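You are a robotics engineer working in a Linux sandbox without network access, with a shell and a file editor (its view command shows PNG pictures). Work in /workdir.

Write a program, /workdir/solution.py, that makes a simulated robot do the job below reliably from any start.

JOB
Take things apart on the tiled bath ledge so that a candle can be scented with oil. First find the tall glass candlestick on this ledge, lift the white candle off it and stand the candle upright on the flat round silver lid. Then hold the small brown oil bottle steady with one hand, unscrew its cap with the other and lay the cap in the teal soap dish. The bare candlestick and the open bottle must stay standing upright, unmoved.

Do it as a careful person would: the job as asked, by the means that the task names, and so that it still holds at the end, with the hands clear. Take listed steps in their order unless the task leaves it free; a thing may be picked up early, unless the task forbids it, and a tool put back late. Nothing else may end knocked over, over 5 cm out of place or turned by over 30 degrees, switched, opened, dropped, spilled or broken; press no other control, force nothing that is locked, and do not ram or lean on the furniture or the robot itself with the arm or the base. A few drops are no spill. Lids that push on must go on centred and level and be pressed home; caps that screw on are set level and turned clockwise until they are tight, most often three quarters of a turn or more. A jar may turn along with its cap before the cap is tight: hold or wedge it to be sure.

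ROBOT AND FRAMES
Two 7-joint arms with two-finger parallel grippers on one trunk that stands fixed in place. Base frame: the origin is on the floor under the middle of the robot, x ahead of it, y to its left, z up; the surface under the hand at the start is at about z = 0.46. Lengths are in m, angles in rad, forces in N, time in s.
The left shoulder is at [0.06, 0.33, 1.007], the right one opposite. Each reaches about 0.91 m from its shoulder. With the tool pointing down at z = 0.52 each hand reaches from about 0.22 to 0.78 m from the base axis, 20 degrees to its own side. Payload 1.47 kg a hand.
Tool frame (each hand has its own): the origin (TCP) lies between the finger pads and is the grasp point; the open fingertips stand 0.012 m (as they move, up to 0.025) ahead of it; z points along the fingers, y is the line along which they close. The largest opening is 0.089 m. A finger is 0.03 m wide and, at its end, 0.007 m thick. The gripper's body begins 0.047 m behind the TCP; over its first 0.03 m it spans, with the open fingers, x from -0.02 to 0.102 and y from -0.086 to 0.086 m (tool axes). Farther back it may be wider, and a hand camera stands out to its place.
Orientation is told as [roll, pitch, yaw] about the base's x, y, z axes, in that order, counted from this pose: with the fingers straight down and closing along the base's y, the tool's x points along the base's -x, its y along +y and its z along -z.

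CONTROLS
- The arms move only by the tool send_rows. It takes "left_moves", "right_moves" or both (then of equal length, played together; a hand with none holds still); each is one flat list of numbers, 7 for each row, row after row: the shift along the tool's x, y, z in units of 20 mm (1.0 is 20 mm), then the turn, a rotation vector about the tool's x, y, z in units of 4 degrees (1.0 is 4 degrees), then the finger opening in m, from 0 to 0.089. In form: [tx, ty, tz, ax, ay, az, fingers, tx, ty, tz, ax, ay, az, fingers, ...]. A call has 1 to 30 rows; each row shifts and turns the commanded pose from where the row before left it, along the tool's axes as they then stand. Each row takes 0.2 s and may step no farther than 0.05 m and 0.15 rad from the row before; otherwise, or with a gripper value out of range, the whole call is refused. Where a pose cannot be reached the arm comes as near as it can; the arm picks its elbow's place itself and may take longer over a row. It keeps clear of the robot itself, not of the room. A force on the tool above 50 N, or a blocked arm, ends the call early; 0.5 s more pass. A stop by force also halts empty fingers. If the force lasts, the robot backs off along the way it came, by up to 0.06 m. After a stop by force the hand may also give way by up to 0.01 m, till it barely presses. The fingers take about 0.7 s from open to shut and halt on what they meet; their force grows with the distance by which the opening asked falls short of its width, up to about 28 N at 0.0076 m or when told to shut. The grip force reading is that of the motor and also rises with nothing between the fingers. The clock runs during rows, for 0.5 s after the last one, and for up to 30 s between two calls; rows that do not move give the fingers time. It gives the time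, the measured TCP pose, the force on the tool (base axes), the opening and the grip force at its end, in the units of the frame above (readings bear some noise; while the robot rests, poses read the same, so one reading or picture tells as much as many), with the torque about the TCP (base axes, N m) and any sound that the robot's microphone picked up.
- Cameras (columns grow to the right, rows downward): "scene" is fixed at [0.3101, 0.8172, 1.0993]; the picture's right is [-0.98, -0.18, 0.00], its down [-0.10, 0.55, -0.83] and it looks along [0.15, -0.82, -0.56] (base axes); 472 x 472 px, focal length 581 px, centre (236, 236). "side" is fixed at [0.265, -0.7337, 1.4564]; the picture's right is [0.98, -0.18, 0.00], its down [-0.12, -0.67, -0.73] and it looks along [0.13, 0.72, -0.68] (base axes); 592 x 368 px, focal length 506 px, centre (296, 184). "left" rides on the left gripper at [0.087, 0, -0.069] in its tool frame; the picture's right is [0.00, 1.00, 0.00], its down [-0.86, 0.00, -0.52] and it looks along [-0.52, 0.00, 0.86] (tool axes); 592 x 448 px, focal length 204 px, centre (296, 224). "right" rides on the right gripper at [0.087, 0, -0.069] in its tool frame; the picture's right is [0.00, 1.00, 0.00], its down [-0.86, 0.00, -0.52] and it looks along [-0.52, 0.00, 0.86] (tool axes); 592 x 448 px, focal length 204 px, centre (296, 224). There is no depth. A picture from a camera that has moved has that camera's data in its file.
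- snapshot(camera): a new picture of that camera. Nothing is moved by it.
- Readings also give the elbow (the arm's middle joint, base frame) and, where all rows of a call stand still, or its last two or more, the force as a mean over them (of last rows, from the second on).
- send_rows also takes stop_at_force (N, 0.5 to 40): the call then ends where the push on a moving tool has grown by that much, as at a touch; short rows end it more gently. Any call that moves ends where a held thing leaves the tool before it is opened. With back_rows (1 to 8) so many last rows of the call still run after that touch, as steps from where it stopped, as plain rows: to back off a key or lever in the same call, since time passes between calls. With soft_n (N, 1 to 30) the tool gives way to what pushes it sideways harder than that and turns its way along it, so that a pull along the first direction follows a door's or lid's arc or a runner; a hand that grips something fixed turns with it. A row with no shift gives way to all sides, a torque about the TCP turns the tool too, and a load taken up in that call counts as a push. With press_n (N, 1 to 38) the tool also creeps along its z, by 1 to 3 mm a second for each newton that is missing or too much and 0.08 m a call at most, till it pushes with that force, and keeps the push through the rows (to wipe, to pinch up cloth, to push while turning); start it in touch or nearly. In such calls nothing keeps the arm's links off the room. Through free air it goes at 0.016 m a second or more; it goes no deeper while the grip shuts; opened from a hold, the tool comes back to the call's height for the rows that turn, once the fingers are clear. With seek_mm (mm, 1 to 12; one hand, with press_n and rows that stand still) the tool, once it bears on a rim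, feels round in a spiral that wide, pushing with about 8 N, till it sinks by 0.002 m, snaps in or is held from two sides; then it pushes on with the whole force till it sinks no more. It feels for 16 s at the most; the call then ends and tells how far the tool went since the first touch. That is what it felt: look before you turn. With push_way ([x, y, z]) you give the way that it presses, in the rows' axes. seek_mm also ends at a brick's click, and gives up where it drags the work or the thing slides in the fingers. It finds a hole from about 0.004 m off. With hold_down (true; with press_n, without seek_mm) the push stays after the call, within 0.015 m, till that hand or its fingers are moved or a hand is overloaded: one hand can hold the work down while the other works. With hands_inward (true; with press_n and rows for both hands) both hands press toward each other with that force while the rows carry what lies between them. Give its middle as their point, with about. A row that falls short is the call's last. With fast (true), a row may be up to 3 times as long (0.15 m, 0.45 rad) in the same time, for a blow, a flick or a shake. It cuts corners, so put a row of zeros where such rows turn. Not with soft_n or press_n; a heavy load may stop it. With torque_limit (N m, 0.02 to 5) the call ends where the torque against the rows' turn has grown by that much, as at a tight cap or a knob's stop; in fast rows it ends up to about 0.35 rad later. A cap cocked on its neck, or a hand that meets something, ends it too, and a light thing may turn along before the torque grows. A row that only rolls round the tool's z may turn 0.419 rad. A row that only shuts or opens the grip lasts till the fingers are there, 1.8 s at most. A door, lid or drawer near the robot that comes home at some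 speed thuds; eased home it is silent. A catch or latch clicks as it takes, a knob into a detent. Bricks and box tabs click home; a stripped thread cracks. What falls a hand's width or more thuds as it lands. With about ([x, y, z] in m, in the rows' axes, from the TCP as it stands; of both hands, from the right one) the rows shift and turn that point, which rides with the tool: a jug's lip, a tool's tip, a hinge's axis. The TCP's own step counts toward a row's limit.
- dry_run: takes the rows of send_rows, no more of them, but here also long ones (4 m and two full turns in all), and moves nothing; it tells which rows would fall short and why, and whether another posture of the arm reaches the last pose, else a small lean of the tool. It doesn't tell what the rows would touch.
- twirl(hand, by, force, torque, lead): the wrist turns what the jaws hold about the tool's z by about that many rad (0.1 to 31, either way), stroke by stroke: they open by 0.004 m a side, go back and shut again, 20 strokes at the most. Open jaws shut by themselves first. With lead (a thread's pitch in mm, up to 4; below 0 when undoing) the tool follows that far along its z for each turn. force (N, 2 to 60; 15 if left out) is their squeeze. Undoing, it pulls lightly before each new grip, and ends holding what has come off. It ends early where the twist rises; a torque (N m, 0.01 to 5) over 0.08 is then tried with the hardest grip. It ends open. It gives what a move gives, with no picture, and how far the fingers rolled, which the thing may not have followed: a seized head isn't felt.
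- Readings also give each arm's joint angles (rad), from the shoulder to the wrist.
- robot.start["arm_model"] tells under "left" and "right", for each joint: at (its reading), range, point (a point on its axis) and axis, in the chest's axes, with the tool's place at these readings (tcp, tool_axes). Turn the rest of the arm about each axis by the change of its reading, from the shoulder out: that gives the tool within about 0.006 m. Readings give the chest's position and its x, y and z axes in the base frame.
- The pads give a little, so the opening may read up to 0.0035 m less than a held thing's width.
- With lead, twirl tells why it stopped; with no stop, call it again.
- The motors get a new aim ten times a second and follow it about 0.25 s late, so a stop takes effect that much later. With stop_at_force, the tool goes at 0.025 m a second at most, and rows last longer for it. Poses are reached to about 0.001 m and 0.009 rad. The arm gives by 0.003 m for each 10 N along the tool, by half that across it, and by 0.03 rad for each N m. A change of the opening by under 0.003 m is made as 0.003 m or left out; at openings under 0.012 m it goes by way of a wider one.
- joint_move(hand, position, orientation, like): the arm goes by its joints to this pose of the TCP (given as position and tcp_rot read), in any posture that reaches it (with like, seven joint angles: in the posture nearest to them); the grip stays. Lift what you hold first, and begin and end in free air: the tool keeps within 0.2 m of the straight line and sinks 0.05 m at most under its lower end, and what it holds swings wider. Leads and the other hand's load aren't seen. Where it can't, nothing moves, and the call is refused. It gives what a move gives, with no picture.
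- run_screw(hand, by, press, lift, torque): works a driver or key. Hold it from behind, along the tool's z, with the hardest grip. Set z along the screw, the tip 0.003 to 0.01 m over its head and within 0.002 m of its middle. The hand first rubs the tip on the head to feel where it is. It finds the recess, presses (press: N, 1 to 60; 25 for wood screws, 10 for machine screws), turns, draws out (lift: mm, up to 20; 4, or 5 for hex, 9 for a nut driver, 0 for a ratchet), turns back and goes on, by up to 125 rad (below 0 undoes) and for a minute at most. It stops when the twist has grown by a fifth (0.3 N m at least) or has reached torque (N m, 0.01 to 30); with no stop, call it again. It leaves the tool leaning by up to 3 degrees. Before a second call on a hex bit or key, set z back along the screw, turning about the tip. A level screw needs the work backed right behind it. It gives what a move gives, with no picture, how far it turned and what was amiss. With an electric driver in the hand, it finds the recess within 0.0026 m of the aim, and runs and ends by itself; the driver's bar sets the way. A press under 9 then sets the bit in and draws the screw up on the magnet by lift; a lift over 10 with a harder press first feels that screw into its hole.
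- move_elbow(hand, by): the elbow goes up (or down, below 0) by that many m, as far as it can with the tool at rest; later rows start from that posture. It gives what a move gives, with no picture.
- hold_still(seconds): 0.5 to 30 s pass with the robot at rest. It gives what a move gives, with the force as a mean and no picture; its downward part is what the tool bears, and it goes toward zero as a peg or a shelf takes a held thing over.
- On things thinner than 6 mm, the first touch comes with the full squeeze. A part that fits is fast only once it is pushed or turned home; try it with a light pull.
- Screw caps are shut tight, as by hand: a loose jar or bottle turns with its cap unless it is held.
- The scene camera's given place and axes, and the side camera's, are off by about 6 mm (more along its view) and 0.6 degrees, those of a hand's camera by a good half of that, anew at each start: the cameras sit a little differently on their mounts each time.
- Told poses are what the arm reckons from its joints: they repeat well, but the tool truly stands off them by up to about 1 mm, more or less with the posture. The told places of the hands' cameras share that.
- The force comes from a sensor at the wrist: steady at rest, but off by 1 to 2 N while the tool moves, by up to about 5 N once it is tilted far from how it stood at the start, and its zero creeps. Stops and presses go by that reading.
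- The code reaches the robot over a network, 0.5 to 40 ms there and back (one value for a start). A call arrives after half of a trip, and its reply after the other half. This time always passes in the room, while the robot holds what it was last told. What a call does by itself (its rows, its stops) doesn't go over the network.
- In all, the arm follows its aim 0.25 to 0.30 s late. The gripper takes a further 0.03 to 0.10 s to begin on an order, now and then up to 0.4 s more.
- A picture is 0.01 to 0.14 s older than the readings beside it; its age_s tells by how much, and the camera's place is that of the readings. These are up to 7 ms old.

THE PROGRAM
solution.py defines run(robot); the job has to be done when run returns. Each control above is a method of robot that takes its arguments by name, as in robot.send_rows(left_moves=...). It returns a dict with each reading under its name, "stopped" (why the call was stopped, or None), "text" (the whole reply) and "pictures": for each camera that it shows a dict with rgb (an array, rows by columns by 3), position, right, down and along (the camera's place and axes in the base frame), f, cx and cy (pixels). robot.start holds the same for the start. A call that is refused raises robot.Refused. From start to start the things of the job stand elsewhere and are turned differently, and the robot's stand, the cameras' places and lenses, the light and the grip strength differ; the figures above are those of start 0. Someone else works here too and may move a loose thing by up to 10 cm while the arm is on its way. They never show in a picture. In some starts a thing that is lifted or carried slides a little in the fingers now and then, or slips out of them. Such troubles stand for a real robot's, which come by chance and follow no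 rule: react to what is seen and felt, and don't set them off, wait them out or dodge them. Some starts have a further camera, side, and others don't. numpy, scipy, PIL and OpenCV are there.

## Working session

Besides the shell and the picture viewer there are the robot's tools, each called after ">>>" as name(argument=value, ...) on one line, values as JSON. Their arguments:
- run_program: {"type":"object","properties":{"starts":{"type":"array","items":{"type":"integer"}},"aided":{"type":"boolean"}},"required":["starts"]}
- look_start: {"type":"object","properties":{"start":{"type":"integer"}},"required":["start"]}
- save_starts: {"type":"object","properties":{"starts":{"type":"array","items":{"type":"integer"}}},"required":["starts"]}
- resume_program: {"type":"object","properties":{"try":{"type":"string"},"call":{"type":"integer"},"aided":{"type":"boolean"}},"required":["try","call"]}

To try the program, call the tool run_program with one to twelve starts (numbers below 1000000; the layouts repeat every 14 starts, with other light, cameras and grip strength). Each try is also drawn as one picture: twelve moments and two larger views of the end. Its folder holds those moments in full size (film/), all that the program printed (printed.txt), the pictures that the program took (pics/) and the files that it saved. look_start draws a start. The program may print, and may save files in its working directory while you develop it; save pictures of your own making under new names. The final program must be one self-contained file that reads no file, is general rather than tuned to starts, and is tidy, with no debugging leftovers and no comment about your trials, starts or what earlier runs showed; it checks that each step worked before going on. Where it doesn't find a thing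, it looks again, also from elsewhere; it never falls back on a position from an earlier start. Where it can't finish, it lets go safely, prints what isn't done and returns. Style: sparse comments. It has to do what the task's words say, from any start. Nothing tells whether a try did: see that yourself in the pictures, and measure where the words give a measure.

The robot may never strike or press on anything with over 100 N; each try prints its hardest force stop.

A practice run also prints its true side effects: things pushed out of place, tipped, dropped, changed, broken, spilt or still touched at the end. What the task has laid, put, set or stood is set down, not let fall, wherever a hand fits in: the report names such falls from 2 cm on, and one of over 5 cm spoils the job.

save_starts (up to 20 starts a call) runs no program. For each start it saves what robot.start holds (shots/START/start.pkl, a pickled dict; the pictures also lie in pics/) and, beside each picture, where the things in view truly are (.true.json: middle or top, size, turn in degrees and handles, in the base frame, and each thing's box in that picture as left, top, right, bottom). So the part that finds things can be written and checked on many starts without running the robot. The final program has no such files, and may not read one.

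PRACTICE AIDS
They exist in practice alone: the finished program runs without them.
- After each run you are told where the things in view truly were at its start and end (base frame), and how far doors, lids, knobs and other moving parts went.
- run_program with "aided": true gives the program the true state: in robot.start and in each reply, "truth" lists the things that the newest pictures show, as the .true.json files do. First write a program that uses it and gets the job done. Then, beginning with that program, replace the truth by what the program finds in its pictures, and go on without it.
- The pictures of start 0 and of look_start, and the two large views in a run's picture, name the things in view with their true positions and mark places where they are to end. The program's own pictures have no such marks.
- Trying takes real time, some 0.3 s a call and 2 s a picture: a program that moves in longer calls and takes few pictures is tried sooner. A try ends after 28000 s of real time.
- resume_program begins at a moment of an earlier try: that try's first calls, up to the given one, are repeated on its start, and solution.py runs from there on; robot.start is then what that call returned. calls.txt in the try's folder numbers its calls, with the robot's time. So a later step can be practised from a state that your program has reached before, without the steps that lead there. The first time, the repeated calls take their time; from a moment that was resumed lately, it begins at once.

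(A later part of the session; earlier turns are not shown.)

View /workdir/runs/016_start7001/film.png

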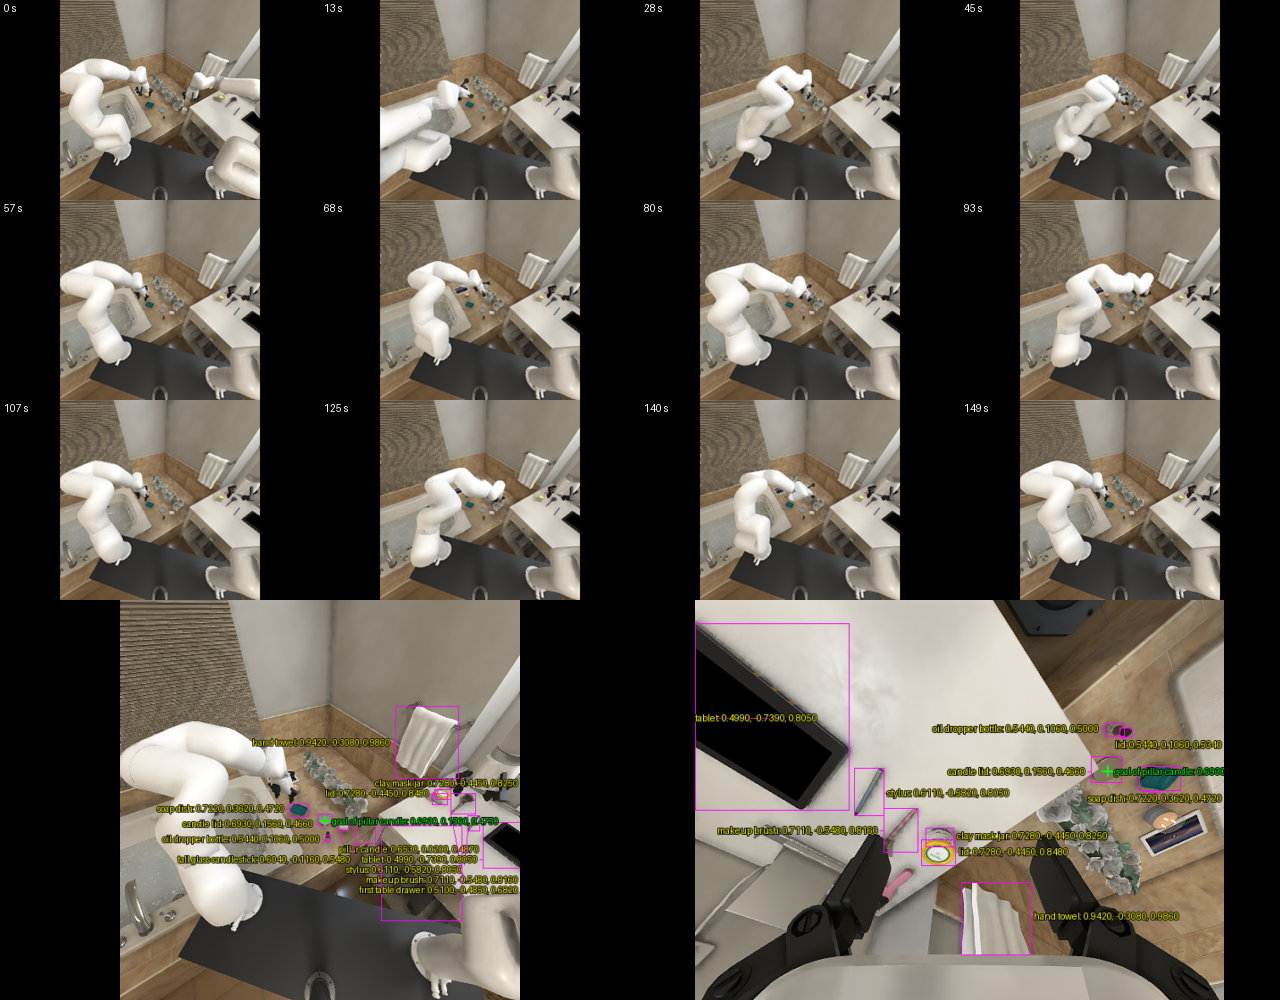

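>>> run_program(starts=[300,301,302,303,304,305,306,307,308,309,310,311])

```text
start 300: the program ran to its end; ended at 206 s after 142 calls; force stops 0; side effects: none; picture: runs/017_start300/film.png
truly, at the start (base frame, m): pillar candle middle [0.69, -0.198, 0.666], turned 74.0 degrees; candle lid middle [0.728, 0.12, 0.466], turned -45.0 degrees; oil dropper bottle middle [0.58, 0.071, 0.5], turned -45.0 degrees; soap on dish top [0.727, 0.373, 0.47], turned -1.0 degrees; tall glass candlestick middle [0.69, -0.198, 0.548], turned 74.0 degrees; tablet middle [0.534, -0.774, 0.805], turned -137.0 degrees; stylus middle [0.647, -0.617, 0.805], turned -37.0 degrees; makeup brush middle [0.746, -0.583, 0.816], turned -41.0 degrees; lid middle [0.764, -0.481, 0.848], turned -125.0 degrees; clay mask jar middle [0.764, -0.481, 0.825], turned -125.0 degrees; candle lighter middle [0.38, -0.936, 0.81], turned -45.0 degrees; lid middle [0.58, 0.071, 0.534], turned -45.0 degrees; candle snuffer middle [0.327, -0.991, 0.824], turned -42.0 degrees; soap dish middle [0.727, 0.373, 0.472], turned -1.0 degrees
truly, at the end (base frame, m): pillar candle middle [0.725, 0.121, 0.503], turned 86.0 degrees; candle lid middle [0.728, 0.121, 0.466], turned -45.0 degrees; oil dropper bottle middle [0.58, 0.071, 0.5], turned -46.0 degrees; soap on dish top [0.729, 0.372, 0.47], turned 0.0 degrees; tall glass candlestick middle [0.69, -0.198, 0.548], turned 74.0 degrees; lid middle [0.764, -0.481, 0.848], turned -125.0 degrees; clay mask jar middle [0.764, -0.481, 0.825], turned -125.0 degrees; lid middle [0.732, 0.373, 0.478], turned -110.0 degrees; soap dish middle [0.729, 0.372, 0.472], turned 0.0 degrees; hand towel middle [0.977, -0.343, 0.986],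 its own corners [[1.039, -0.264, 0.828], [0.889, -0.397, 0.831], [0.919, -0.425, 0.829], [1.061, -0.283, 0.836]], 9% lying open; leaf sprig middle [0.91, 0.086, 0.563], turned -45.0 degrees; silk rose middle [0.932, 0.124, 0.548], turned -45.0 degrees; silk rose middle [0.88, 0.063, 0.551], turned -45.0 degrees; jar candle middle [0.897, 0.257, 0.499], turned -44.0 degrees
truly, parts that move: first table drawer slides from 0 (shut) to 340 (open) mm: 0 at the start, 0 to 0 on the way, 0 at the end

start 301: the program ran to its end; ended at 205 s after 142 calls; force stops 0; side effects: none; picture: runs/017_start301/film.png
truly, at the start (base frame, m): pillar candle middle [0.597, -0.068, 0.666], turned -56.0 degrees; candle lid middle [0.693, 0.156, 0.466], turned -45.0 degrees; oil dropper bottle middle [0.544, 0.106, 0.5], turned -45.0 degrees; soap on dish top [0.694, 0.419, 0.47], turned 137.0 degrees; tall glass candlestick middle [0.597, -0.068, 0.548], turned -56.0 degrees; silk rose middle [0.724, -0.024, 0.559], turned -45.0 degrees; leaf sprig middle [0.776, 0.013, 0.57], turned -45.0 degrees; silk rose middle [0.798, -0.073, 0.553], turned -45.0 degrees; lid middle [0.544, 0.106, 0.534], turned -45.0 degrees; clay mask jar middle [0.728, -0.445, 0.825], turned -125.0 degrees; lid middle [0.728, -0.445, 0.848], turned -125.0 degrees; silk rose middle [0.812, 0.039, 0.56], turned -45.0 degrees; first table drawer middle [0.509, -0.486, 0.682], slid to 0.0 (shut 0.0, open 0.34); silk rose middle [0.845, 0.098, 0.551], turned -45.0 degrees
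truly, at the end (base frame, m): pillar candle middle [0.694, 0.155, 0.503], turned -45.0 degrees; candle lid middle [0.693, 0.156, 0.466], turned -45.0 degrees; oil dropper bottle middle [0.544, 0.106, 0.5], turned -46.0 degrees; soap on dish top [0.694, 0.419, 0.47], turned 138.0 degrees; tall glass candlestick middle [0.597, -0.068, 0.548], turned -56.0 degrees; lid middle [0.728, -0.445, 0.848], turned -125.0 degrees; clay mask jar middle [0.728, -0.445, 0.825], turned -125.0 degrees; hand towel middle [0.942, -0.308, 0.986], its own corners [[1.004, -0.23, 0.828], [0.854, -0.362, 0.831], [0.884, -0.39, 0.829], [1.025, -0.248, 0.836]], 9% lying open; lid middle [0.694, 0.418, 0.478], turned -110.0 degrees; soap dish middle [0.694, 0.419, 0.472], turned 138.0 degrees; leaf sprig middle [0.875, 0.121, 0.563], turned -45.0 degrees; stylus middle [0.611, -0.582, 0.805], turned -37.0 degrees; makeup brush middle [0.711, -0.548, 0.816], turned -41.0 degrees; silk rose middle [0.897, 0.159, 0.548], turned -45.0 degrees; first table drawer middle [0.509, -0.486, 0.682], slid to 0.0 (shut 0.0, open 0.34); silk rose middle [0.845, 0.098, 0.551], turned -45.0 degrees
truly, parts that move: first table drawer slides from 0 (shut) to 340 (open) mm: 0 at the start, 0 to 0 on the way, 0 at the end

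start 302: the program ran to its end; ended at 200 s after 142 calls; force stops 0; side effects: none; picture: runs/017_start302/film.png
truly, at the start (base frame, m): pillar candle middle [0.702, -0.041, 0.666], turned -45.0 degrees; candle lid middle [0.693, 0.227, 0.466], turned -45.0 degrees; oil dropper bottle middle [0.544, 0.177, 0.5], turned -45.0 degrees; soap on dish top [0.53, 0.306, 0.47], turned 60.0 degrees; tall glass candlestick middle [0.702, -0.041, 0.548], turned -45.0 degrees; lid middle [0.728, -0.374, 0.848], turned -125.0 degrees; clay mask jar middle [0.728, -0.374, 0.825], turned -125.0 degrees; first table drawer middle [0.51, -0.415, 0.682], slid to 0.0 (shut 0.0, open 0.34); lid middle [0.544, 0.177, 0.534], turned -45.0 degrees; silk rose middle [0.724, 0.047, 0.559], turned -45.0 degrees; stylus middle [0.611, -0.511, 0.805], turned -37.0 degrees; leaf sprig middle [0.776, 0.084, 0.57], turned -45.0 degrees; silk rose middle [0.798, -0.002, 0.553], turned -45.0 degrees; hand towel middle [0.942, -0.237, 0.986], its own corners [[1.004, -0.158, 0.828], [0.854, -0.291, 0.831], [0.884, -0.319, 0.829], [1.025, -0.177, 0.836]], 9% lying open; soap dish middle [0.53, 0.306, 0.472], turned 60.0 degrees
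truly, at the end (base frame, m): pillar candle middle [0.692, 0.226, 0.503], turned -10.0 degrees; candle lid middle [0.693, 0.227, 0.466], turned -45.0 degrees; oil dropper bottle middle [0.545, 0.176, 0.5], turned -47.0 degrees; soap on dish top [0.53, 0.306, 0.47], turned 60.0 degrees; tall glass candlestick middle [0.702, -0.041, 0.548], turned -45.0 degrees; lid middle [0.728, -0.374, 0.848], turned -125.0 degrees; clay mask jar middle [0.728, -0.374, 0.825], turned -125.0 degrees; hand towel middle [0.942, -0.237, 0.986], its own corners [[1.004, -0.158, 0.828], [0.854, -0.291, 0.831], [0.884, -0.319, 0.829], [1.025, -0.177, 0.836]], 9% lying open; makeup brush middle [0.711, -0.477, 0.816], turned -41.0 degrees; lid middle [0.529, 0.303, 0.478], turned -107.0 degrees; first table drawer middle [0.51, -0.415, 0.682], slid to 0.0 (shut 0.0, open 0.34); soap dish middle [0.53, 0.306, 0.472], turned 60.0 degrees; jar candle middle [0.756, 0.444, 0.499], turned -96.0 degrees; leaf sprig middle [0.875, 0.192, 0.563], turned -45.0 degrees; leaf sprig middle [0.776, 0.084, 0.57], turned -45.0 degrees; silk rose middle [0.845, 0.169, 0.551], turned -45.0 degrees
truly, parts that move: first table drawer slides from 0 (shut) to 340 (open) mm: 0 at the start, 0 to 0 on the way, 0 at the end

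start 303: the program ran to its end; ended at 195 s after 146 calls; force stops 0; side effects: none; picture: runs/017_start303/film.png
truly, at the start (base frame, m): pillar candle middle [0.737, -0.076, 0.666], turned -45.0 degrees; candle lid middle [0.728, 0.191, 0.466], turned -45.0 degrees; oil dropper bottle middle [0.58, 0.142, 0.5], turned -45.0 degrees; soap on dish top [0.505, 0.231, 0.47], turned -27.0 degrees; tall glass candlestick middle [0.737, -0.076, 0.548], turned -45.0 degrees; lid middle [0.764, -0.41, 0.848], turned -125.0 degrees; clay mask jar middle [0.764, -0.41, 0.825], turned -125.0 degrees; hand towel middle [0.977, -0.273, 0.986], its own corners [[1.039, -0.194, 0.828], [0.889, -0.326, 0.831], [0.919, -0.354, 0.829], [1.06, -0.212, 0.836]], 9% lying open; silk rose middle [0.76, 0.012, 0.559], turned -45.0 degrees; first table drawer middle [0.545, -0.45, 0.682], slid to 0.0 (shut 0.0, open 0.34); silk rose middle [0.833, -0.037, 0.553], turned -45.0 degrees; leaf sprig middle [0.811, 0.048, 0.57], turned -45.0 degrees; lid middle [0.58, 0.142, 0.534], turned -45.0 degrees; soap dish middle [0.505, 0.231, 0.472], turned -27.0 degrees; silk rose middle [0.848, 0.075, 0.56], turned -45.0 degrees
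truly, at the end (base frame, m): pillar candle middle [0.727, 0.191, 0.503], turned -22.0 degrees; candle lid middle [0.728, 0.191, 0.466], turned -45.0 degrees; oil dropper bottle middle [0.581, 0.141, 0.5], turned -44.0 degrees; soap on dish top [0.505, 0.231, 0.47], turned -27.0 degrees; tall glass candlestick middle [0.737, -0.076, 0.548], turned -45.0 degrees; lid middle [0.764, -0.41, 0.848], turned -125.0 degrees; clay mask jar middle [0.764, -0.41, 0.825], turned -125.0 degrees; hand towel middle [0.977, -0.273, 0.986], its own corners [[1.039, -0.194, 0.828], [0.889, -0.326, 0.831], [0.919, -0.354, 0.829], [1.06, -0.212, 0.836]], 9% lying open; lid middle [0.505, 0.228, 0.478], turned -105.0 degrees; jar candle middle [0.728, 0.403, 0.499], turned 4.0 degrees; soap dish middle [0.505, 0.231, 0.472], turned -27.0 degrees; makeup brush middle [0.746, -0.512, 0.816], turned -41.0 degrees; leaf sprig middle [0.811, 0.048, 0.57], turned -45.0 degrees; leaf sprig middle [0.91, 0.157, 0.563], turned -45.0 degrees; silk rose middle [0.88, 0.133, 0.551], turned -45.0 degrees; silk rose middle [0.848, 0.075, 0.56], turned -45.0 degrees
truly, parts that move: first table drawer slides from 0 (shut) to 340 (open) mm: 0 at the start, 0 to 0 on the way, 0 at the end

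start 304: the program ran to its end; ended at 204 s after 142 calls; force stops 0; side effects: none; picture: runs/017_start304/film.png
truly, at the start (base frame, m): pillar candle middle [0.515, -0.029, 0.666], turned -70.0 degrees; candle lid middle [0.658, 0.191, 0.466], turned -45.0 degrees; oil dropper bottle middle [0.509, 0.142, 0.5], turned -45.0 degrees; soap on dish top [0.662, 0.355, 0.47], turned -48.0 degrees; tall glass candlestick middle [0.515, -0.029, 0.548], turned -70.0 degrees; lid middle [0.693, -0.41, 0.848], turned -125.0 degrees; clay mask jar middle [0.693, -0.41, 0.825], turned -125.0 degrees; silk rose middle [0.689, 0.012, 0.559], turned -45.0 degrees; leaf sprig middle [0.741, 0.048, 0.57], turned -45.0 degrees; silk rose middle [0.763, -0.037, 0.553], turned -45.0 degrees; first table drawer middle [0.474, -0.45, 0.682], slid to 0.0 (shut 0.0, open 0.34); lid middle [0.509, 0.142, 0.534], turned -45.0 degrees; silk rose middle [0.777, 0.075, 0.56], turned -45.0 degrees; hand towel middle [0.907, -0.273, 0.986], its own corners [[0.969, -0.194, 0.828], [0.818, -0.326, 0.831], [0.848, -0.354, 0.829], [0.99, -0.212, 0.836]], 9% lying open; stylus middle [0.576, -0.546, 0.805], turned -37.0 degrees; makeup brush middle [0.675, -0.512, 0.816], turned -41.0 degrees
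truly, at the end (base frame, m): pillar candle middle [0.658, 0.193, 0.503], turned -82.0 degrees; candle lid middle [0.658, 0.191, 0.466], turned -45.0 degrees; oil dropper bottle middle [0.509, 0.142, 0.5], turned -45.0 degrees; soap on dish top [0.662, 0.355, 0.47], turned -48.0 degrees; tall glass candlestick middle [0.515, -0.029, 0.548], turned -70.0 degrees; lid middle [0.693, -0.41, 0.848], turned -125.0 degrees; clay mask jar middle [0.693, -0.41, 0.825], turned -125.0 degrees; hand towel middle [0.907, -0.273, 0.986], its own corners [[0.969, -0.194, 0.828], [0.818, -0.326, 0.831], [0.848, -0.354, 0.829], [0.99, -0.212, 0.836]], 9% lying open; lid middle [0.662, 0.354, 0.478], turned -110.0 degrees; makeup brush middle [0.675, -0.512, 0.816], turned -41.0 degrees; soap dish middle [0.662, 0.355, 0.472], turned -48.0 degrees; stylus middle [0.576, -0.546, 0.805], turned -37.0 degrees; leaf sprig middle [0.84, 0.157, 0.563], turned -45.0 degrees; silk rose middle [0.81, 0.133, 0.551], turned -45.0 degrees; silk rose middle [0.861, 0.194, 0.548], turned -45.0 degrees; first table drawer middle [0.474, -0.45, 0.682], slid to 0.0 (shut 0.0, open 0.34)
truly, parts that move: first table drawer slides from 0 (shut) to 340 (open) mm: 0 at the start, 0 to 0 on the way, 0 at the end

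start 305: the program ran to its end; ended at 206 s after 142 calls; force stops 0; side effects: none; picture: runs/017_start305/film.png
truly, at the start (base frame, m): pillar candle middle [0.555, -0.054, 0.666], turned -65.0 degrees; candle lid middle [0.728, 0.12, 0.466], turned -45.0 degrees; oil dropper bottle middle [0.58, 0.071, 0.5], turned -45.0 degrees; soap on dish top [0.726, 0.371, 0.47], turned -46.0 degrees; tall glass candlestick middle [0.555, -0.054, 0.548], turned -65.0 degrees; silk rose middle [0.76, -0.059, 0.559], turned -45.0 degrees; leaf sprig middle [0.811, -0.023, 0.57], turned -45.0 degrees; silk rose middle [0.833, -0.108, 0.553], turned -45.0 degrees; lid middle [0.58, 0.071, 0.534], turned -45.0 degrees; silk rose middle [0.848, 0.004, 0.56], turned -45.0 degrees; lid middle [0.764, -0.481, 0.848], turned -125.0 degrees; clay mask jar middle [0.764, -0.481, 0.825], turned -125.0 degrees; silk rose middle [0.88, 0.062, 0.551], turned -45.0 degrees; leaf sprig middle [0.911, 0.086, 0.563], turned -45.0 degrees; silk rose middle [0.959, 0.015, 0.554], turned -45.0 degrees; first table drawer middle [0.545, -0.521, 0.682], slid to 0.0 (shut 0.0, open 0.34)
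truly, at the end (base frame, m): pillar candle middle [0.725, 0.119, 0.503], turned -62.0 degrees; candle lid middle [0.728, 0.12, 0.466], turned -45.0 degrees; oil dropper bottle middle [0.58, 0.07, 0.5], turned -45.0 degrees; soap on dish top [0.726, 0.371, 0.47], turned -46.0 degrees; tall glass candlestick middle [0.555, -0.054, 0.548], turned -65.0 degrees; lid middle [0.764, -0.481, 0.848], turned -125.0 degrees; clay mask jar middle [0.764, -0.481, 0.825], turned -125.0 degrees; lid middle [0.726, 0.373, 0.478], turned -118.0 degrees; soap dish middle [0.726, 0.371, 0.472], turned -46.0 degrees; hand towel middle [0.977, -0.344, 0.986], its own corners [[1.039, -0.265, 0.828], [0.889, -0.397, 0.831], [0.919, -0.425, 0.829], [1.06, -0.283, 0.836]], 9% lying open; leaf sprig middle [0.911, 0.086, 0.563], turned -45.0 degrees; silk rose middle [0.932, 0.123, 0.548], turned -45.0 degrees; silk rose middle [0.88, 0.062, 0.551], turned -45.0 degrees
truly, parts that move: first table drawer slides from 0 (shut) to 340 (open) mm: 0 at the start, 0 to 0 on the way, 0 at the end

start 306: the program ran to its end; ended at 201 s after 142 calls; force stops 0; side effects: none; picture: runs/017_start306/film.png
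truly, at the start (base frame, m): pillar candle middle [0.702, -0.133, 0.666], turned 15.0 degrees; candle lid middle [0.764, 0.156, 0.466], turned -45.0 degrees; oil dropper bottle middle [0.615, 0.106, 0.5], turned -45.0 degrees; soap on dish top [0.6, 0.253, 0.47], turned -59.0 degrees; tall glass candlestick middle [0.702, -0.133, 0.548], turned 15.0 degrees; lid middle [0.799, -0.445, 0.848], turned -125.0 degrees; clay mask jar middle [0.799, -0.445, 0.825], turned -125.0 degrees; silk rose middle [0.795, -0.023, 0.559], turned -45.0 degrees; lid middle [0.615, 0.106, 0.534], turned -45.0 degrees; leaf sprig middle [0.847, 0.013, 0.57], turned -45.0 degrees; first table drawer middle [0.58, -0.485, 0.682], slid to 0.0 (shut 0.0, open 0.34); silk rose middle [0.869, -0.073, 0.553], turned -45.0 degrees; soap dish middle [0.6, 0.253, 0.472], turned -59.0 degrees
truly, at the end (base frame, m): pillar candle middle [0.763, 0.155, 0.503], turned 52.0 degrees; candle lid middle [0.764, 0.156, 0.466], turned -45.0 degrees; oil dropper bottle middle [0.616, 0.105, 0.5], turned -47.0 degrees; soap on dish top [0.6, 0.253, 0.47], turned -59.0 degrees; tall glass candlestick middle [0.702, -0.133, 0.548], turned 15.0 degrees; lid middle [0.799, -0.445, 0.848], turned -125.0 degrees; clay mask jar middle [0.799, -0.445, 0.825], turned -125.0 degrees; lid middle [0.598, 0.253, 0.478], turned -111.0 degrees; soap dish middle [0.6, 0.253, 0.472], turned -59.0 degrees; hand towel middle [1.013, -0.308, 0.986], its own corners [[1.075, -0.229, 0.828], [0.924, -0.361, 0.831], [0.954, -0.389, 0.829], [1.096, -0.247, 0.836]], 9% lying open; first table drawer middle [0.58, -0.485, 0.682], slid to 0.0 (shut 0.0, open 0.34); leaf sprig middle [0.946, 0.122, 0.563], turned -45.0 degrees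; leaf sprig middle [0.847, 0.013, 0.57], turned -45.0 degrees; silk rose middle [0.916, 0.098, 0.551], turned -45.0 degrees; jar candle middle [0.883, 0.315, 0.499], turned -3.0 degrees; silk rose middle [0.883, 0.039, 0.56], turned -45.0 degrees
truly, parts that move: first table drawer slides from 0 (shut) to 340 (open) mm: 0 at the start, 0 to 0 on the way, 0 at the end

start 307: the program ran to its end; ended at 199 s after 142 calls; force stops 0; side effects: none; picture: runs/017_start307/film.png
truly, at the start (base frame, m): pillar candle middle [0.515, -0.008, 0.666], turned -30.0 degrees; candle lid middle [0.658, 0.191, 0.466], turned -45.0 degrees; oil dropper bottle middle [0.509, 0.141, 0.5], turned -45.0 degrees; soap on dish top [0.523, 0.269, 0.47], turned 166.0 degrees; tall glass candlestick middle [0.515, -0.008, 0.548], turned -30.0 degrees; lid middle [0.509, 0.141, 0.534], turned -45.0 degrees; lid middle [0.693, -0.41, 0.848], turned -125.0 degrees; clay mask jar middle [0.693, -0.41, 0.825], turned -125.0 degrees; silk rose middle [0.689, 0.012, 0.559], turned -45.0 degrees; soap dish middle [0.523, 0.269, 0.472], turned 166.0 degrees; first table drawer middle [0.474, -0.45, 0.682], slid to 0.0 (shut 0.0, open 0.34); leaf sprig middle [0.741, 0.048, 0.57], turned -45.0 degrees; silk rose middle [0.763, -0.038, 0.553], turned -45.0 degrees; hand towel middle [0.906, -0.273, 0.986], its own corners [[0.968, -0.194, 0.828], [0.818, -0.327, 0.831], [0.848, -0.354, 0.829], [0.99, -0.212, 0.836]], 9% lying open; stylus middle [0.576, -0.547, 0.805], turned -37.0 degrees; silk rose middle [0.777, 0.074, 0.56], turned -45.0 degrees
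truly, at the end (base frame, m): pillar candle middle [0.66, 0.192, 0.503], turned -26.0 degrees; candle lid middle [0.658, 0.191, 0.466], turned -45.0 degrees; oil dropper bottle middle [0.508, 0.144, 0.5], turned -47.0 degrees; soap on dish top [0.523, 0.269, 0.47], turned 166.0 degrees; tall glass candlestick middle [0.515, -0.008, 0.548], turned -30.0 degrees; lid middle [0.693, -0.41, 0.848], turned -125.0 degrees; clay mask jar middle [0.693, -0.41, 0.825], turned -125.0 degrees; hand towel middle [0.906, -0.273, 0.986], its own corners [[0.968, -0.194, 0.828], [0.818, -0.327, 0.831], [0.848, -0.354, 0.829], [0.99, -0.212, 0.836]], 9% lying open; lid middle [0.522, 0.27, 0.478], turned -107.0 degrees; makeup brush middle [0.675, -0.513, 0.816], turned -41.0 degrees; stylus middle [0.576, -0.547, 0.805], turned -37.0 degrees; soap dish middle [0.523, 0.269, 0.472], turned 166.0 degrees; leaf sprig middle [0.84, 0.157, 0.563], turned -45.0 degrees; leaf sprig middle [0.741, 0.048, 0.57], turned -45.0 degrees; silk rose middle [0.81, 0.133, 0.551], turned -45.0 degrees; silk rose middle [0.777, 0.074, 0.56], turned -45.0 degrees
truly, parts that move: first table drawer slides from 0 (shut) to 340 (open) mm: 0 at the start, 0 to 0 on the way, 0 at the end

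start 308: the program ran to its end; ended at 206 s after 142 calls; force stops 0; side effects: none; picture: runs/017_start308/film.png
truly, at the start (base frame, m): pillar candle middle [0.533, -0.016, 0.666], turned 20.0 degrees; candle lid middle [0.658, 0.191, 0.466], turned -45.0 degrees; oil dropper bottle middle [0.509, 0.141, 0.5], turned -45.0 degrees; soap on dish top [0.431, 0.24, 0.47], turned -177.0 degrees; tall glass candlestick middle [0.533, -0.016, 0.548], turned 20.0 degrees; lid middle [0.693, -0.41, 0.848], turned -125.0 degrees; clay mask jar middle [0.693, -0.41, 0.825], turned -125.0 degrees; hand towel middle [0.906, -0.273, 0.986], its own corners [[0.968, -0.194, 0.828], [0.818, -0.327, 0.831], [0.848, -0.354, 0.829], [0.99, -0.212, 0.836]], 9% lying open; lid middle [0.509, 0.141, 0.534], turned -45.0 degrees; silk rose middle [0.763, -0.038, 0.553], turned -45.0 degrees; leaf sprig middle [0.741, 0.048, 0.57], turned -45.0 degrees; silk rose middle [0.689, 0.012, 0.559], turned -45.0 degrees; soap dish middle [0.431, 0.24, 0.472], turned -177.0 degrees; silk rose middle [0.777, 0.074, 0.56], turned -45.0 degrees; first table drawer middle [0.474, -0.45, 0.682], slid to 0.0 (shut 0.0, open 0.34); silk rose middle [0.81, 0.133, 0.551], turned -45.0 degrees
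truly, at the end (base frame, m): pillar candle middle [0.658, 0.19, 0.503], turned 0.0 degrees; candle lid middle [0.658, 0.191, 0.466], turned -45.0 degrees; oil dropper bottle middle [0.508, 0.143, 0.5], turned -45.0 degrees; soap on dish top [0.431, 0.24, 0.47], turned -177.0 degrees; tall glass candlestick middle [0.533, -0.016, 0.548], turned 20.0 degrees; lid middle [0.693, -0.41, 0.848], turned -125.0 degrees; clay mask jar middle [0.693, -0.41, 0.825], turned -125.0 degrees; hand towel middle [0.906, -0.273, 0.986], its own corners [[0.968, -0.194, 0.828], [0.818, -0.327, 0.831], [0.848, -0.354, 0.829], [0.99, -0.212, 0.836]], 9% lying open; makeup brush middle [0.675, -0.513, 0.816], turned -41.0 degrees; lid middle [0.431, 0.242, 0.478], turned -99.0 degrees; soap dish middle [0.431, 0.24, 0.472], turned -177.0 degrees; first table drawer middle [0.474, -0.45, 0.682], slid to 0.0 (shut 0.0, open 0.34); leaf sprig middle [0.741, 0.048, 0.57], turned -45.0 degrees; leaf sprig middle [0.84, 0.157, 0.563], turned -45.0 degrees; jar candle middle [0.705, 0.476, 0.499], turned 119.0 degrees; silk rose middle [0.81, 0.133, 0.551], turned -45.0 degrees
truly, parts that move: first table drawer slides from 0 (shut) to 340 (open) mm: 0 at the start, 0 to 0 on the way, 0 at the end

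start 309: the program ran to its end; ended at 225 s after 156 calls; force stops 0; side effects: none; picture: runs/017_start309/film.png
truly, at the start (base frame, m): pillar candle middle [0.604, -0.116, 0.666], turned -149.0 degrees; candle lid middle [0.693, 0.156, 0.466], turned -45.0 degrees; oil dropper bottle middle [0.544, 0.106, 0.5], turned -45.0 degrees; soap on dish top [0.722, 0.362, 0.47], turned -100.0 degrees; tall glass candlestick middle [0.604, -0.116, 0.548], turned -149.0 degrees; lid middle [0.728, -0.445, 0.848], turned -125.0 degrees; clay mask jar middle [0.728, -0.445, 0.825], turned -125.0 degrees; silk rose middle [0.724, -0.023, 0.559], turned -45.0 degrees; leaf sprig middle [0.776, 0.013, 0.57], turned -45.0 degrees; silk rose middle [0.798, -0.073, 0.553], turned -45.0 degrees; hand towel middle [0.942, -0.308, 0.986], its own corners [[1.004, -0.229, 0.828], [0.854, -0.362, 0.831], [0.884, -0.389, 0.829], [1.025, -0.247, 0.836]], 9% lying open; first table drawer middle [0.51, -0.485, 0.682], slid to 0.0 (shut 0.0, open 0.34); lid middle [0.544, 0.106, 0.534], turned -45.0 degrees; silk rose middle [0.812, 0.039, 0.56], turned -45.0 degrees; stylus middle [0.611, -0.582, 0.805], turned -37.0 degrees; soap dish middle [0.722, 0.362, 0.472], turned -100.0 degrees
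truly, at the end (base frame, m): pillar candle middle [0.696, 0.155, 0.503], turned -108.0 degrees; candle lid middle [0.693, 0.156, 0.466], turned -45.0 degrees; oil dropper bottle middle [0.544, 0.106, 0.5], turned -46.0 degrees; soap on dish top [0.722, 0.362, 0.47], turned -100.0 degrees; tall glass candlestick middle [0.604, -0.116, 0.548], turned -149.0 degrees; lid middle [0.728, -0.445, 0.848], turned -125.0 degrees; clay mask jar middle [0.728, -0.445, 0.825], turned -125.0 degrees; hand towel middle [0.942, -0.308, 0.986], its own corners [[1.004, -0.229, 0.828], [0.854, -0.362, 0.831], [0.884, -0.389, 0.829], [1.025, -0.247, 0.836]], 9% lying open; lid middle [0.722, 0.365, 0.477], turned -106.0 degrees; soap dish middle [0.722, 0.362, 0.472], turned -100.0 degrees; leaf sprig middle [0.875, 0.122, 0.563], turned -45.0 degrees; silk rose middle [0.897, 0.159, 0.548], turned -45.0 degrees; silk rose middle [0.845, 0.098, 0.551], turned -45.0 degrees; makeup brush middle [0.711, -0.548, 0.816], turned -41.0 degrees; first table drawer middle [0.51, -0.485, 0.682], slid to 0.0 (shut 0.0, open 0.34); leaf sprig middle [0.776, 0.013, 0.57], turned -45.0 degrees
truly, parts that move: first table drawer slides from 0 (shut) to 340 (open) mm: 0 at the start, 0 to 0 on the way, 0 at the end
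Mishap: the cap is not to be seen in the dish

start 310: the program ran to its end; ended at 199 s after 142 calls; force stops 0; side effects: none; picture: runs/017_start310/film.png
truly, at the start (base frame, m): pillar candle middle [0.648, -0.153, 0.666], turned 89.0 degrees; candle lid middle [0.693, 0.156, 0.466], turned -45.0 degrees; oil dropper bottle middle [0.544, 0.106, 0.5], turned -45.0 degrees; soap on dish top [0.571, 0.255, 0.47], turned -146.0 degrees; tall glass candlestick middle [0.648, -0.153, 0.548], turned 89.0 degrees; tablet middle [0.499, -0.739, 0.805], turned -137.0 degrees; stylus middle [0.611, -0.582, 0.805], turned -37.0 degrees; makeup brush middle [0.711, -0.548, 0.816], turned -41.0 degrees; charging stand middle [0.817, -0.774, 0.869], turned -135.0 degrees; first table drawer middle [0.509, -0.486, 0.682], slid to 0.0 (shut 0.0, open 0.34); lid middle [0.728, -0.445, 0.848], turned -125.0 degrees; clay mask jar middle [0.728, -0.445, 0.825], turned -125.0 degrees; candle lighter middle [0.344, -0.9, 0.81], turned -45.0 degrees; hairbrush middle [0.923, -0.604, 0.82], turned -42.0 degrees; lid middle [0.544, 0.106, 0.534], turned -45.0 degrees; soap dish middle [0.571, 0.255, 0.472], turned -146.0 degrees
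truly, at the end (base frame, m): pillar candle middle [0.694, 0.157, 0.503], turned 146.0 degrees; candle lid middle [0.693, 0.156, 0.466], turned -45.0 degrees; oil dropper bottle middle [0.545, 0.105, 0.5], turned -46.0 degrees; soap on dish top [0.571, 0.255, 0.47], turned -146.0 degrees; tall glass candlestick middle [0.648, -0.153, 0.548], turned 89.0 degrees; lid middle [0.728, -0.445, 0.848], turned -125.0 degrees; clay mask jar middle [0.728, -0.445, 0.825], turned -125.0 degrees; hand towel middle [0.942, -0.308, 0.986], its own corners [[1.004, -0.23, 0.828], [0.854, -0.362, 0.831], [0.884, -0.39, 0.829], [1.025, -0.248, 0.836]], 9% lying open; lid middle [0.572, 0.252, 0.478], turned -81.0 degrees; soap dish middle [0.571, 0.255, 0.472], turned -146.0 degrees; jar candle middle [0.705, 0.388, 0.499], turned 21.0 degrees; leaf sprig middle [0.875, 0.121, 0.563], turned -45.0 degrees; stylus middle [0.611, -0.582, 0.805], turned -37.0 degrees; leaf sprig middle [0.776, 0.013, 0.57], turned -45.0 degrees; silk rose middle [0.845, 0.098, 0.551], turned -45.0 degrees; makeup brush middle [0.711, -0.548, 0.816], turned -41.0 degrees
truly, parts that move: first table drawer slides from 0 (shut) to 340 (open) mm: 0 at the start, 0 to 0 on the way, 0 at the end

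start 311: the program ran to its end; ended at 205 s after 142 calls; force stops 0; side effects: none; picture: runs/017_start311/film.png
truly, at the start (base frame, m): pillar candle middle [0.518, -0.034, 0.666], turned -146.0 degrees; candle lid middle [0.693, 0.156, 0.466], turned -45.0 degrees; oil dropper bottle middle [0.544, 0.106, 0.5], turned -45.0 degrees; soap on dish top [0.636, 0.292, 0.47], turned 153.0 degrees; tall glass candlestick middle [0.518, -0.034, 0.548], turned -146.0 degrees; silk rose middle [0.724, -0.023, 0.559], turned -45.0 degrees; leaf sprig middle [0.776, 0.013, 0.57], turned -45.0 degrees; lid middle [0.544, 0.106, 0.534], turned -45.0 degrees; silk rose middle [0.798, -0.073, 0.553], turned -45.0 degrees; silk rose middle [0.812, 0.039, 0.56], turned -45.0 degrees; lid middle [0.728, -0.445, 0.848], turned -125.0 degrees; clay mask jar middle [0.728, -0.445, 0.825], turned -125.0 degrees
truly, at the end (base frame, m): pillar candle middle [0.693, 0.157, 0.503], turned -137.0 degrees; candle lid middle [0.693, 0.156, 0.466], turned -45.0 degrees; oil dropper bottle middle [0.544, 0.107, 0.5], turned -45.0 degrees; soap on dish top [0.636, 0.292, 0.47], turned 153.0 degrees; tall glass candlestick middle [0.518, -0.034, 0.548], turned -146.0 degrees; lid middle [0.728, -0.445, 0.848], turned -125.0 degrees; clay mask jar middle [0.728, -0.445, 0.825], turned -125.0 degrees; hand towel middle [0.942, -0.308, 0.986], its own corners [[1.004, -0.229, 0.828], [0.854, -0.362, 0.831], [0.884, -0.389, 0.829], [1.025, -0.247, 0.836]], 9% lying open; lid middle [0.636, 0.292, 0.478], turned -105.0 degrees; soap dish middle [0.636, 0.292, 0.472], turned 153.0 degrees; leaf sprig middle [0.875, 0.122, 0.563], turned -45.0 degrees; silk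 rose middle [0.845, 0.098, 0.551], turned -45.0 degrees; stylus middle [0.611, -0.582, 0.805], turned -37.0 degrees; silk rose middle [0.897, 0.159, 0.548], turned -45.0 degrees; leaf sprig middle [0.776, 0.013, 0.57], turned -45.0 degrees; makeup brush middle [0.711, -0.548, 0.816], turned -41.0 degrees
truly, parts that move: first table drawer slides from 0 (shut) to 340 (open) mm: 0 at the start, 0 to 0 on the way, 0 at the end
```

```bash
cd /workdir && grep -h loose runs/017_start*/dbg.txt | awk '{printf "%s ", $2}'; echo; tail -22 runs/017_start309/dbg.txt; python3 show.py "table('017_start309',112,140)"; grep -h touch runs/017_start*/dbg.txt
```

```text
0.97 0.95 0.98 0.95 0.97 0.94 0.89 0.95 0.96 0.95 0.97 0.96 0.98 0.96 0.96 0.95 0.91 0.96 0.55 0.85 0.93 0.9 0.96 0.96 0.95 
find bottle 1 [0.5449 0.1076 0.543 ] [0.5459 0.1069 0.543 ]
plan the bottle 0.0292 (25, 90, -5, 55)
find bottle 1 [0.5459 0.1069 0.543 ] [0.5449 0.1073 0.543 ]
find bottle 1 [0.5449 0.1073 0.543 ] [0.544 0.108 0.543]
pull [-2.6 -5.3] 0.0237
pull [-1.5 -3.9] 0.0232
pull [-1.1 -3. ] 0.0232
pull [-1.2 -4. ] 0.0237
pull [-0.7 -1.4] 0.0232
plan the dish 0.025 Pose(position=array([0.7218, 0.3614, 0.4997]), azimuth=50, dip=75)
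find dish 1 [0.724 0.364 0.468] [0.72  0.362 0.468]
touch stopped in row 1 [ 0.0004  0.0008 -0.0036] [0.1 0.4 0.3]
loose 0.55 [0.722 0.362 0.478]
Mishap: the cap is not to be seen in the dish
find dish 3 [0.72  0.362 0.468] [0.724 0.364 0.468]
find lid 3 [0.6939 0.1573 0.472 ] [0.6936 0.1572 0.472 ]
find candle 3 [0.6968 0.1561 0.532 ] [0.6961 0.1561 0.532 ]
loose 0.85 [0.723 0.366 0.478]
find candle 3 [0.6961 0.1561 0.532 ] [0.697  0.1558 0.532 ]
find lid 3 [0.6936 0.1572 0.472 ] [0.6937 0.1572 0.472 ]
find dish 3 [0.724 0.364 0.468] [0.724 0.364 0.468]
loose 0.93 [0.723 0.366 0.478]
112 hold l 165.4 [0.5441, 0.1084, 0.5899] w 0.0232 28.0 F [0.2, 0.3, -0.6] q [0.8, 1.0, -0.4, 1.8, 0.8, 0.5, 0.9] 
113 send r 166.4 [0.5326, 0.1015, 0.4984] w 0.06 0.0 F [-1.4, -2.4, -0.6] q [0.6, 1.6, 0.2, 1.4, -2.9, 1.2, 2.9] 
114 send r 168.1 [0.4801, 0.0775, 0.5154] w 0.0605 0.0 F [-1.3, -2.5, -0.9] q [0.7, 1.5, 0.2, 1.7, -2.8, 1.4, 2.9] 
116 send l 172.0 [0.722, 0.3618, 0.6184] w 0.0232 28.4 F [0.3, -0.3, -0.8] q [0.4, 1.3, -0.5, 1.4, 0.6, 0.5, 0.6] 
117 hold l 173.0 [0.7217, 0.3623, 0.6185] w 0.0232 28.3 F [0.3, 0.3, -0.7] q [0.4, 1.3, -0.5, 1.4, 0.6, 0.5, 0.6] 
118 snap left
119 send l 174.4 [0.7174, 0.3603, 0.548] w 0.0232 28.1 F [0.4, 0.6, -0.7] q [0.4, 1.4, -0.5, 1.2, 0.6, 0.5, 0.7] 
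120 hold l 175.4 [0.7174, 0.3602, 0.5479] w 0.0232 27.6 F [0.5, 0.4, -0.5] q [0.4, 1.4, -0.5, 1.2, 0.6, 0.5, 0.7] 
121 snap left
122 send l 177.9 [0.7185, 0.3605, 0.5121] w 0.0232 28.1 F [0.4, 0.1, -0.5] q [0.3, 1.5, -0.5, 1.1, 0.6, 0.5, 0.7] 
123 send l 181.9 [0.7182, 0.3602, 0.4961] w 0.0232 28.1 F [0.1, 0.4, 0.3] q [0.3, 1.6, -0.5, 1.0, 0.6, 0.5, 0.7] stopped in row 17 (left hand): the force on the to
124 send l 182.8 [0.7182, 0.3602, 0.4961] w 0.0357 0.2 F [0.2, 0.4, -0.2] q [0.3, 1.6, -0.5, 1.0, 0.6, 0.5, 0.7] 
125 send l 184.9 [0.7186, 0.3602, 0.6197] w 0.0357 0.0 F [0.4, 0.6, -0.3] q [0.4, 1.2, -0.5, 1.4, 0.6, 0.5, 0.6] 
126 hold l 185.9 [0.7186, 0.3603, 0.6195] w 0.0357 0.1 F [0.3, 0.6, -0.5] q [0.4, 1.2, -0.5, 1.4, 0.6, 0.5, 0.6] 
127 snap left
128 send l 188.5 [0.7177, 0.36, 0.8198] w 0.0357 0.0 F [0.0, 0.2, -0.5] q [0.6, 0.8, -0.7, 1.6, 0.4, 0.8, 0.7] 
129 send l 189.3 [0.7186, 0.3606, 0.8199] w 0.0357 0.1 F [0.3, 0.3, -0.2] q [0.6, 0.8, -0.7, 1.5, 0.4, 0.8, 0.7] 
130 send l 191.0 [0.5191, 0.3397, 0.8388] w 0.0357 0.1 F [-0.1, -0.2, -0.5] q [1.3, 0.3, -1.3, 2.4, 0.1, 0.5, 0.9] 
131 join l 193.2 [0.52, 0.3397, 0.8398] w 0.0357 0.0 F [0.2, 0.6, -0.6] q [0.6, 0.2, -0.6, 2.2, 0.1, 0.7, -0.3] 
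132 send r 197.7 [0.5502, -0.0307, 0.9998] w 0.06 0.2 F [-2.0, -3.0, -1.1] q [0.3, 0.1, 0.3, 2.5, -3.0, 1.2, 3.0] 
133 send r 199.2 [0.5997, -0.199, 1.0002] w 0.06 0.0 F [-2.1, -2.5, -0.9] q [-0.3, 0.1, 0.5, 2.6, -3.1, 1.3, 3.1] 
134 send l 201.0 [0.522, 0.1636, 0.8608] w 0.0357 0.0 F [0.5, 0.3, -0.6] q [0.9, 0.1, -0.5, 2.4, -0.3, 0.4, 0.8] 
135 hold l 202.0 [0.522, 0.164, 0.8606] w 0.0357 0.0 F [0.3, 0.2, -0.6] q [0.8, 0.1, -0.5, 2.4, -0.3, 0.4, 0.7] 
136 snap left
137 send l 203.9 [0.5598, 0.2693, 0.8604] w 0.0357 0.0 F [0.1, 0.2, -1.0] q [0.5, 0.1, -0.4, 2.4, 0.4, 0.4, -0.7] 
138 hold l 204.9 [0.5598, 0.2691, 0.8604] w 0.0357 0.1 F [0.0, 0.4, -0.8] q [0.5, 0.1, -0.4, 2.4, 0.4, 0.4, -0.7] 
139 snap left
140 send l 207.5 [0.6161, 0.3633, 0.8596] w 0.0357 0.1 F [0.1, 0.6, -1.0] q [0.2, 0.4, -0.4, 2.0, 0.6, 0.8, -1.6] 
touch stopped in row 9 [-0.0012 -0.0002  0.0068] [ 0.5  0.1 -0.4]
touch stopped in row 1 [ 0.0021 -0.0006 -0.0036] [-0.3  0.1 -0.5]
touch stopped in row 1 [ 0.0009 -0.0006  0.0005] [0.3 0.2 0.3]
touch stopped in row 1 [-0.0004  0.0003  0.0005] [-0.1  0.1  0.6]
touch stopped in row 1 [-0.0004  0.0002  0.0014] [-0.2 -1.1 -0.8]
touch stopped in row 1 [ 0.0008 -0.     -0.    ] [0.  0.  0.3]
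touch stopped in row 1 [-0.0004 -0.0002  0.0002] [-1.4  0.4  0.1]
touch stopped in row 1 [ 0.0005 -0.0006  0.0003] [-0.2 -0.2  0.2]
touch stopped in row 7 [ 0.0008 -0.0006  0.009 ] [ 0.2  0.3 -0.4]
touch stopped in row 1 [ 0.0008 -0.      0.0004] [-0.2 -0.1  0.6]
touch stopped in row 1 [-0.0009  0.      0.0011] [-0.2  0.4  0. ]
touch stopped in row 1 [-0.001   0.0007 -0.002 ] [-0.7  0.   0.6]
touch stopped in row 1 [ 0.    -0.001  0.006] [ 0.3  0.8 -1.3]
touch stopped in row 1 [-0.0004 -0.0011 -0.0003] [-0.6 -0.4  0.6]
touch stopped in row 5 [ 0.0011 -0.      0.0113] [-0.4 -0.1  0.2]
touch stopped in row 1 [-0.0001  0.0004 -0.0007] [-0.7 -0.2  0.5]
touch stopped in row 1 [ 0.0013 -0.0006 -0.0003] [-1.1  0.  -0.8]
touch stopped in row 1 [0.0004 0.0003 0.0002] [-0.6 -0.1  1. ]
touch stopped in row 1 [ 0.001  -0.0003  0.0002] [-0.1  0.3 -0.7]
touch stopped in row 1 [ 0.0004  0.0008 -0.0036] [0.1 0.4 0.3]
touch stopped in row 4 [-0.0006  0.0008  0.0128] [-0.3  0.1  0.2]
touch stopped in row 1 [ 0.0003  0.0001 -0.0002] [0.  0.2 0.3]
touch stopped in row 1 [ 0.0002 -0.0001  0.0013] [ 1.  -0.9 -1.5]
touch stopped in row 1 [-0.      0.0005 -0.0013] [-0.2  0.1  1.1]
```

```bash
cd /workdir && python3 show.py "sheet('017_start309',[118,121,127,139],2,1.0)" && python3 show.py "table('017_start309',100,112)"
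```

```text
100 hold l 149.2 [0.5445, 0.1077, 0.5574] w 0.0237 27.7 F [1.4, -2.0, -4.0] q [0.8, 1.1, -0.3, 1.7, 0.8, 0.4, 0.9] 
101 send l 149.9 [0.5446, 0.107, 0.5554] w 0.0237 27.6 F [-0.3, -2.5, -0.8] q [0.8, 1.1, -0.3, 1.7, 0.8, 0.4, 0.9] 
102 send l 150.9 [0.5446, 0.1084, 0.5543] w 0.0357 0.0 F [0.5, 0.2, -0.5] q [0.8, 1.1, -0.3, 1.7, 0.8, 0.4, 0.9] 
103 send l 154.0 [0.5442, 0.1076, 0.555] w 0.0357 0.1 F [0.2, 0.4, -0.7] q [0.6, 1.1, -0.2, 1.8, 0.5, 0.3, 0.0] 
104 send l 154.8 [0.5441, 0.1078, 0.555] w 0.0357 0.1 F [0.1, 0.3, -0.7] q [0.6, 1.1, -0.2, 1.8, 0.5, 0.3, 0.0] 
105 send l 155.7 [0.5438, 0.1077, 0.5552] w 0.0232 27.5 F [0.1, -2.1, -0.2] q [0.6, 1.1, -0.2, 1.8, 0.5, 0.3, 0.0] 
106 send l 158.8 [0.544, 0.1075, 0.5551] w 0.0232 27.6 F [-0.4, -2.7, 0.8] q [0.8, 1.1, -0.3, 1.7, 0.8, 0.4, 0.9] 
107 send l 159.5 [0.5444, 0.1079, 0.5559] w 0.0232 27.7 F [0.0, -2.6, -0.7] q [0.8, 1.1, -0.3, 1.7, 0.8, 0.4, 0.9] 
108 hold l 160.5 [0.5444, 0.1079, 0.556] w 0.0232 28.3 F [0.0, -2.5, -0.7] q [0.8, 1.1, -0.3, 1.7, 0.8, 0.4, 0.9] 
109 send l 161.3 [0.5443, 0.1083, 0.5584] w 0.0232 28.1 F [0.3, -2.2, -1.7] q [0.8, 1.1, -0.3, 1.7, 0.8, 0.4, 0.9] 
110 hold l 162.3 [0.5444, 0.108, 0.5588] w 0.0232 27.8 F [-0.3, -1.7, -1.4] q [0.8, 1.1, -0.3, 1.7, 0.8, 0.4, 0.9] 
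111 send l 164.4 [0.5442, 0.1083, 0.5903] w 0.0232 27.8 F [0.1, 0.4, -0.6] q [0.8, 1.0, -0.4, 1.8, 0.8, 0.5, 0.9] 
112 hold l 165.4 [0.5441, 0.1084, 0.5899] w 0.0232 28.0 F [0.2, 0.3, -0.6] q [0.8, 1.0, -0.4, 1.8, 0.8, 0.5, 0.9] 
```

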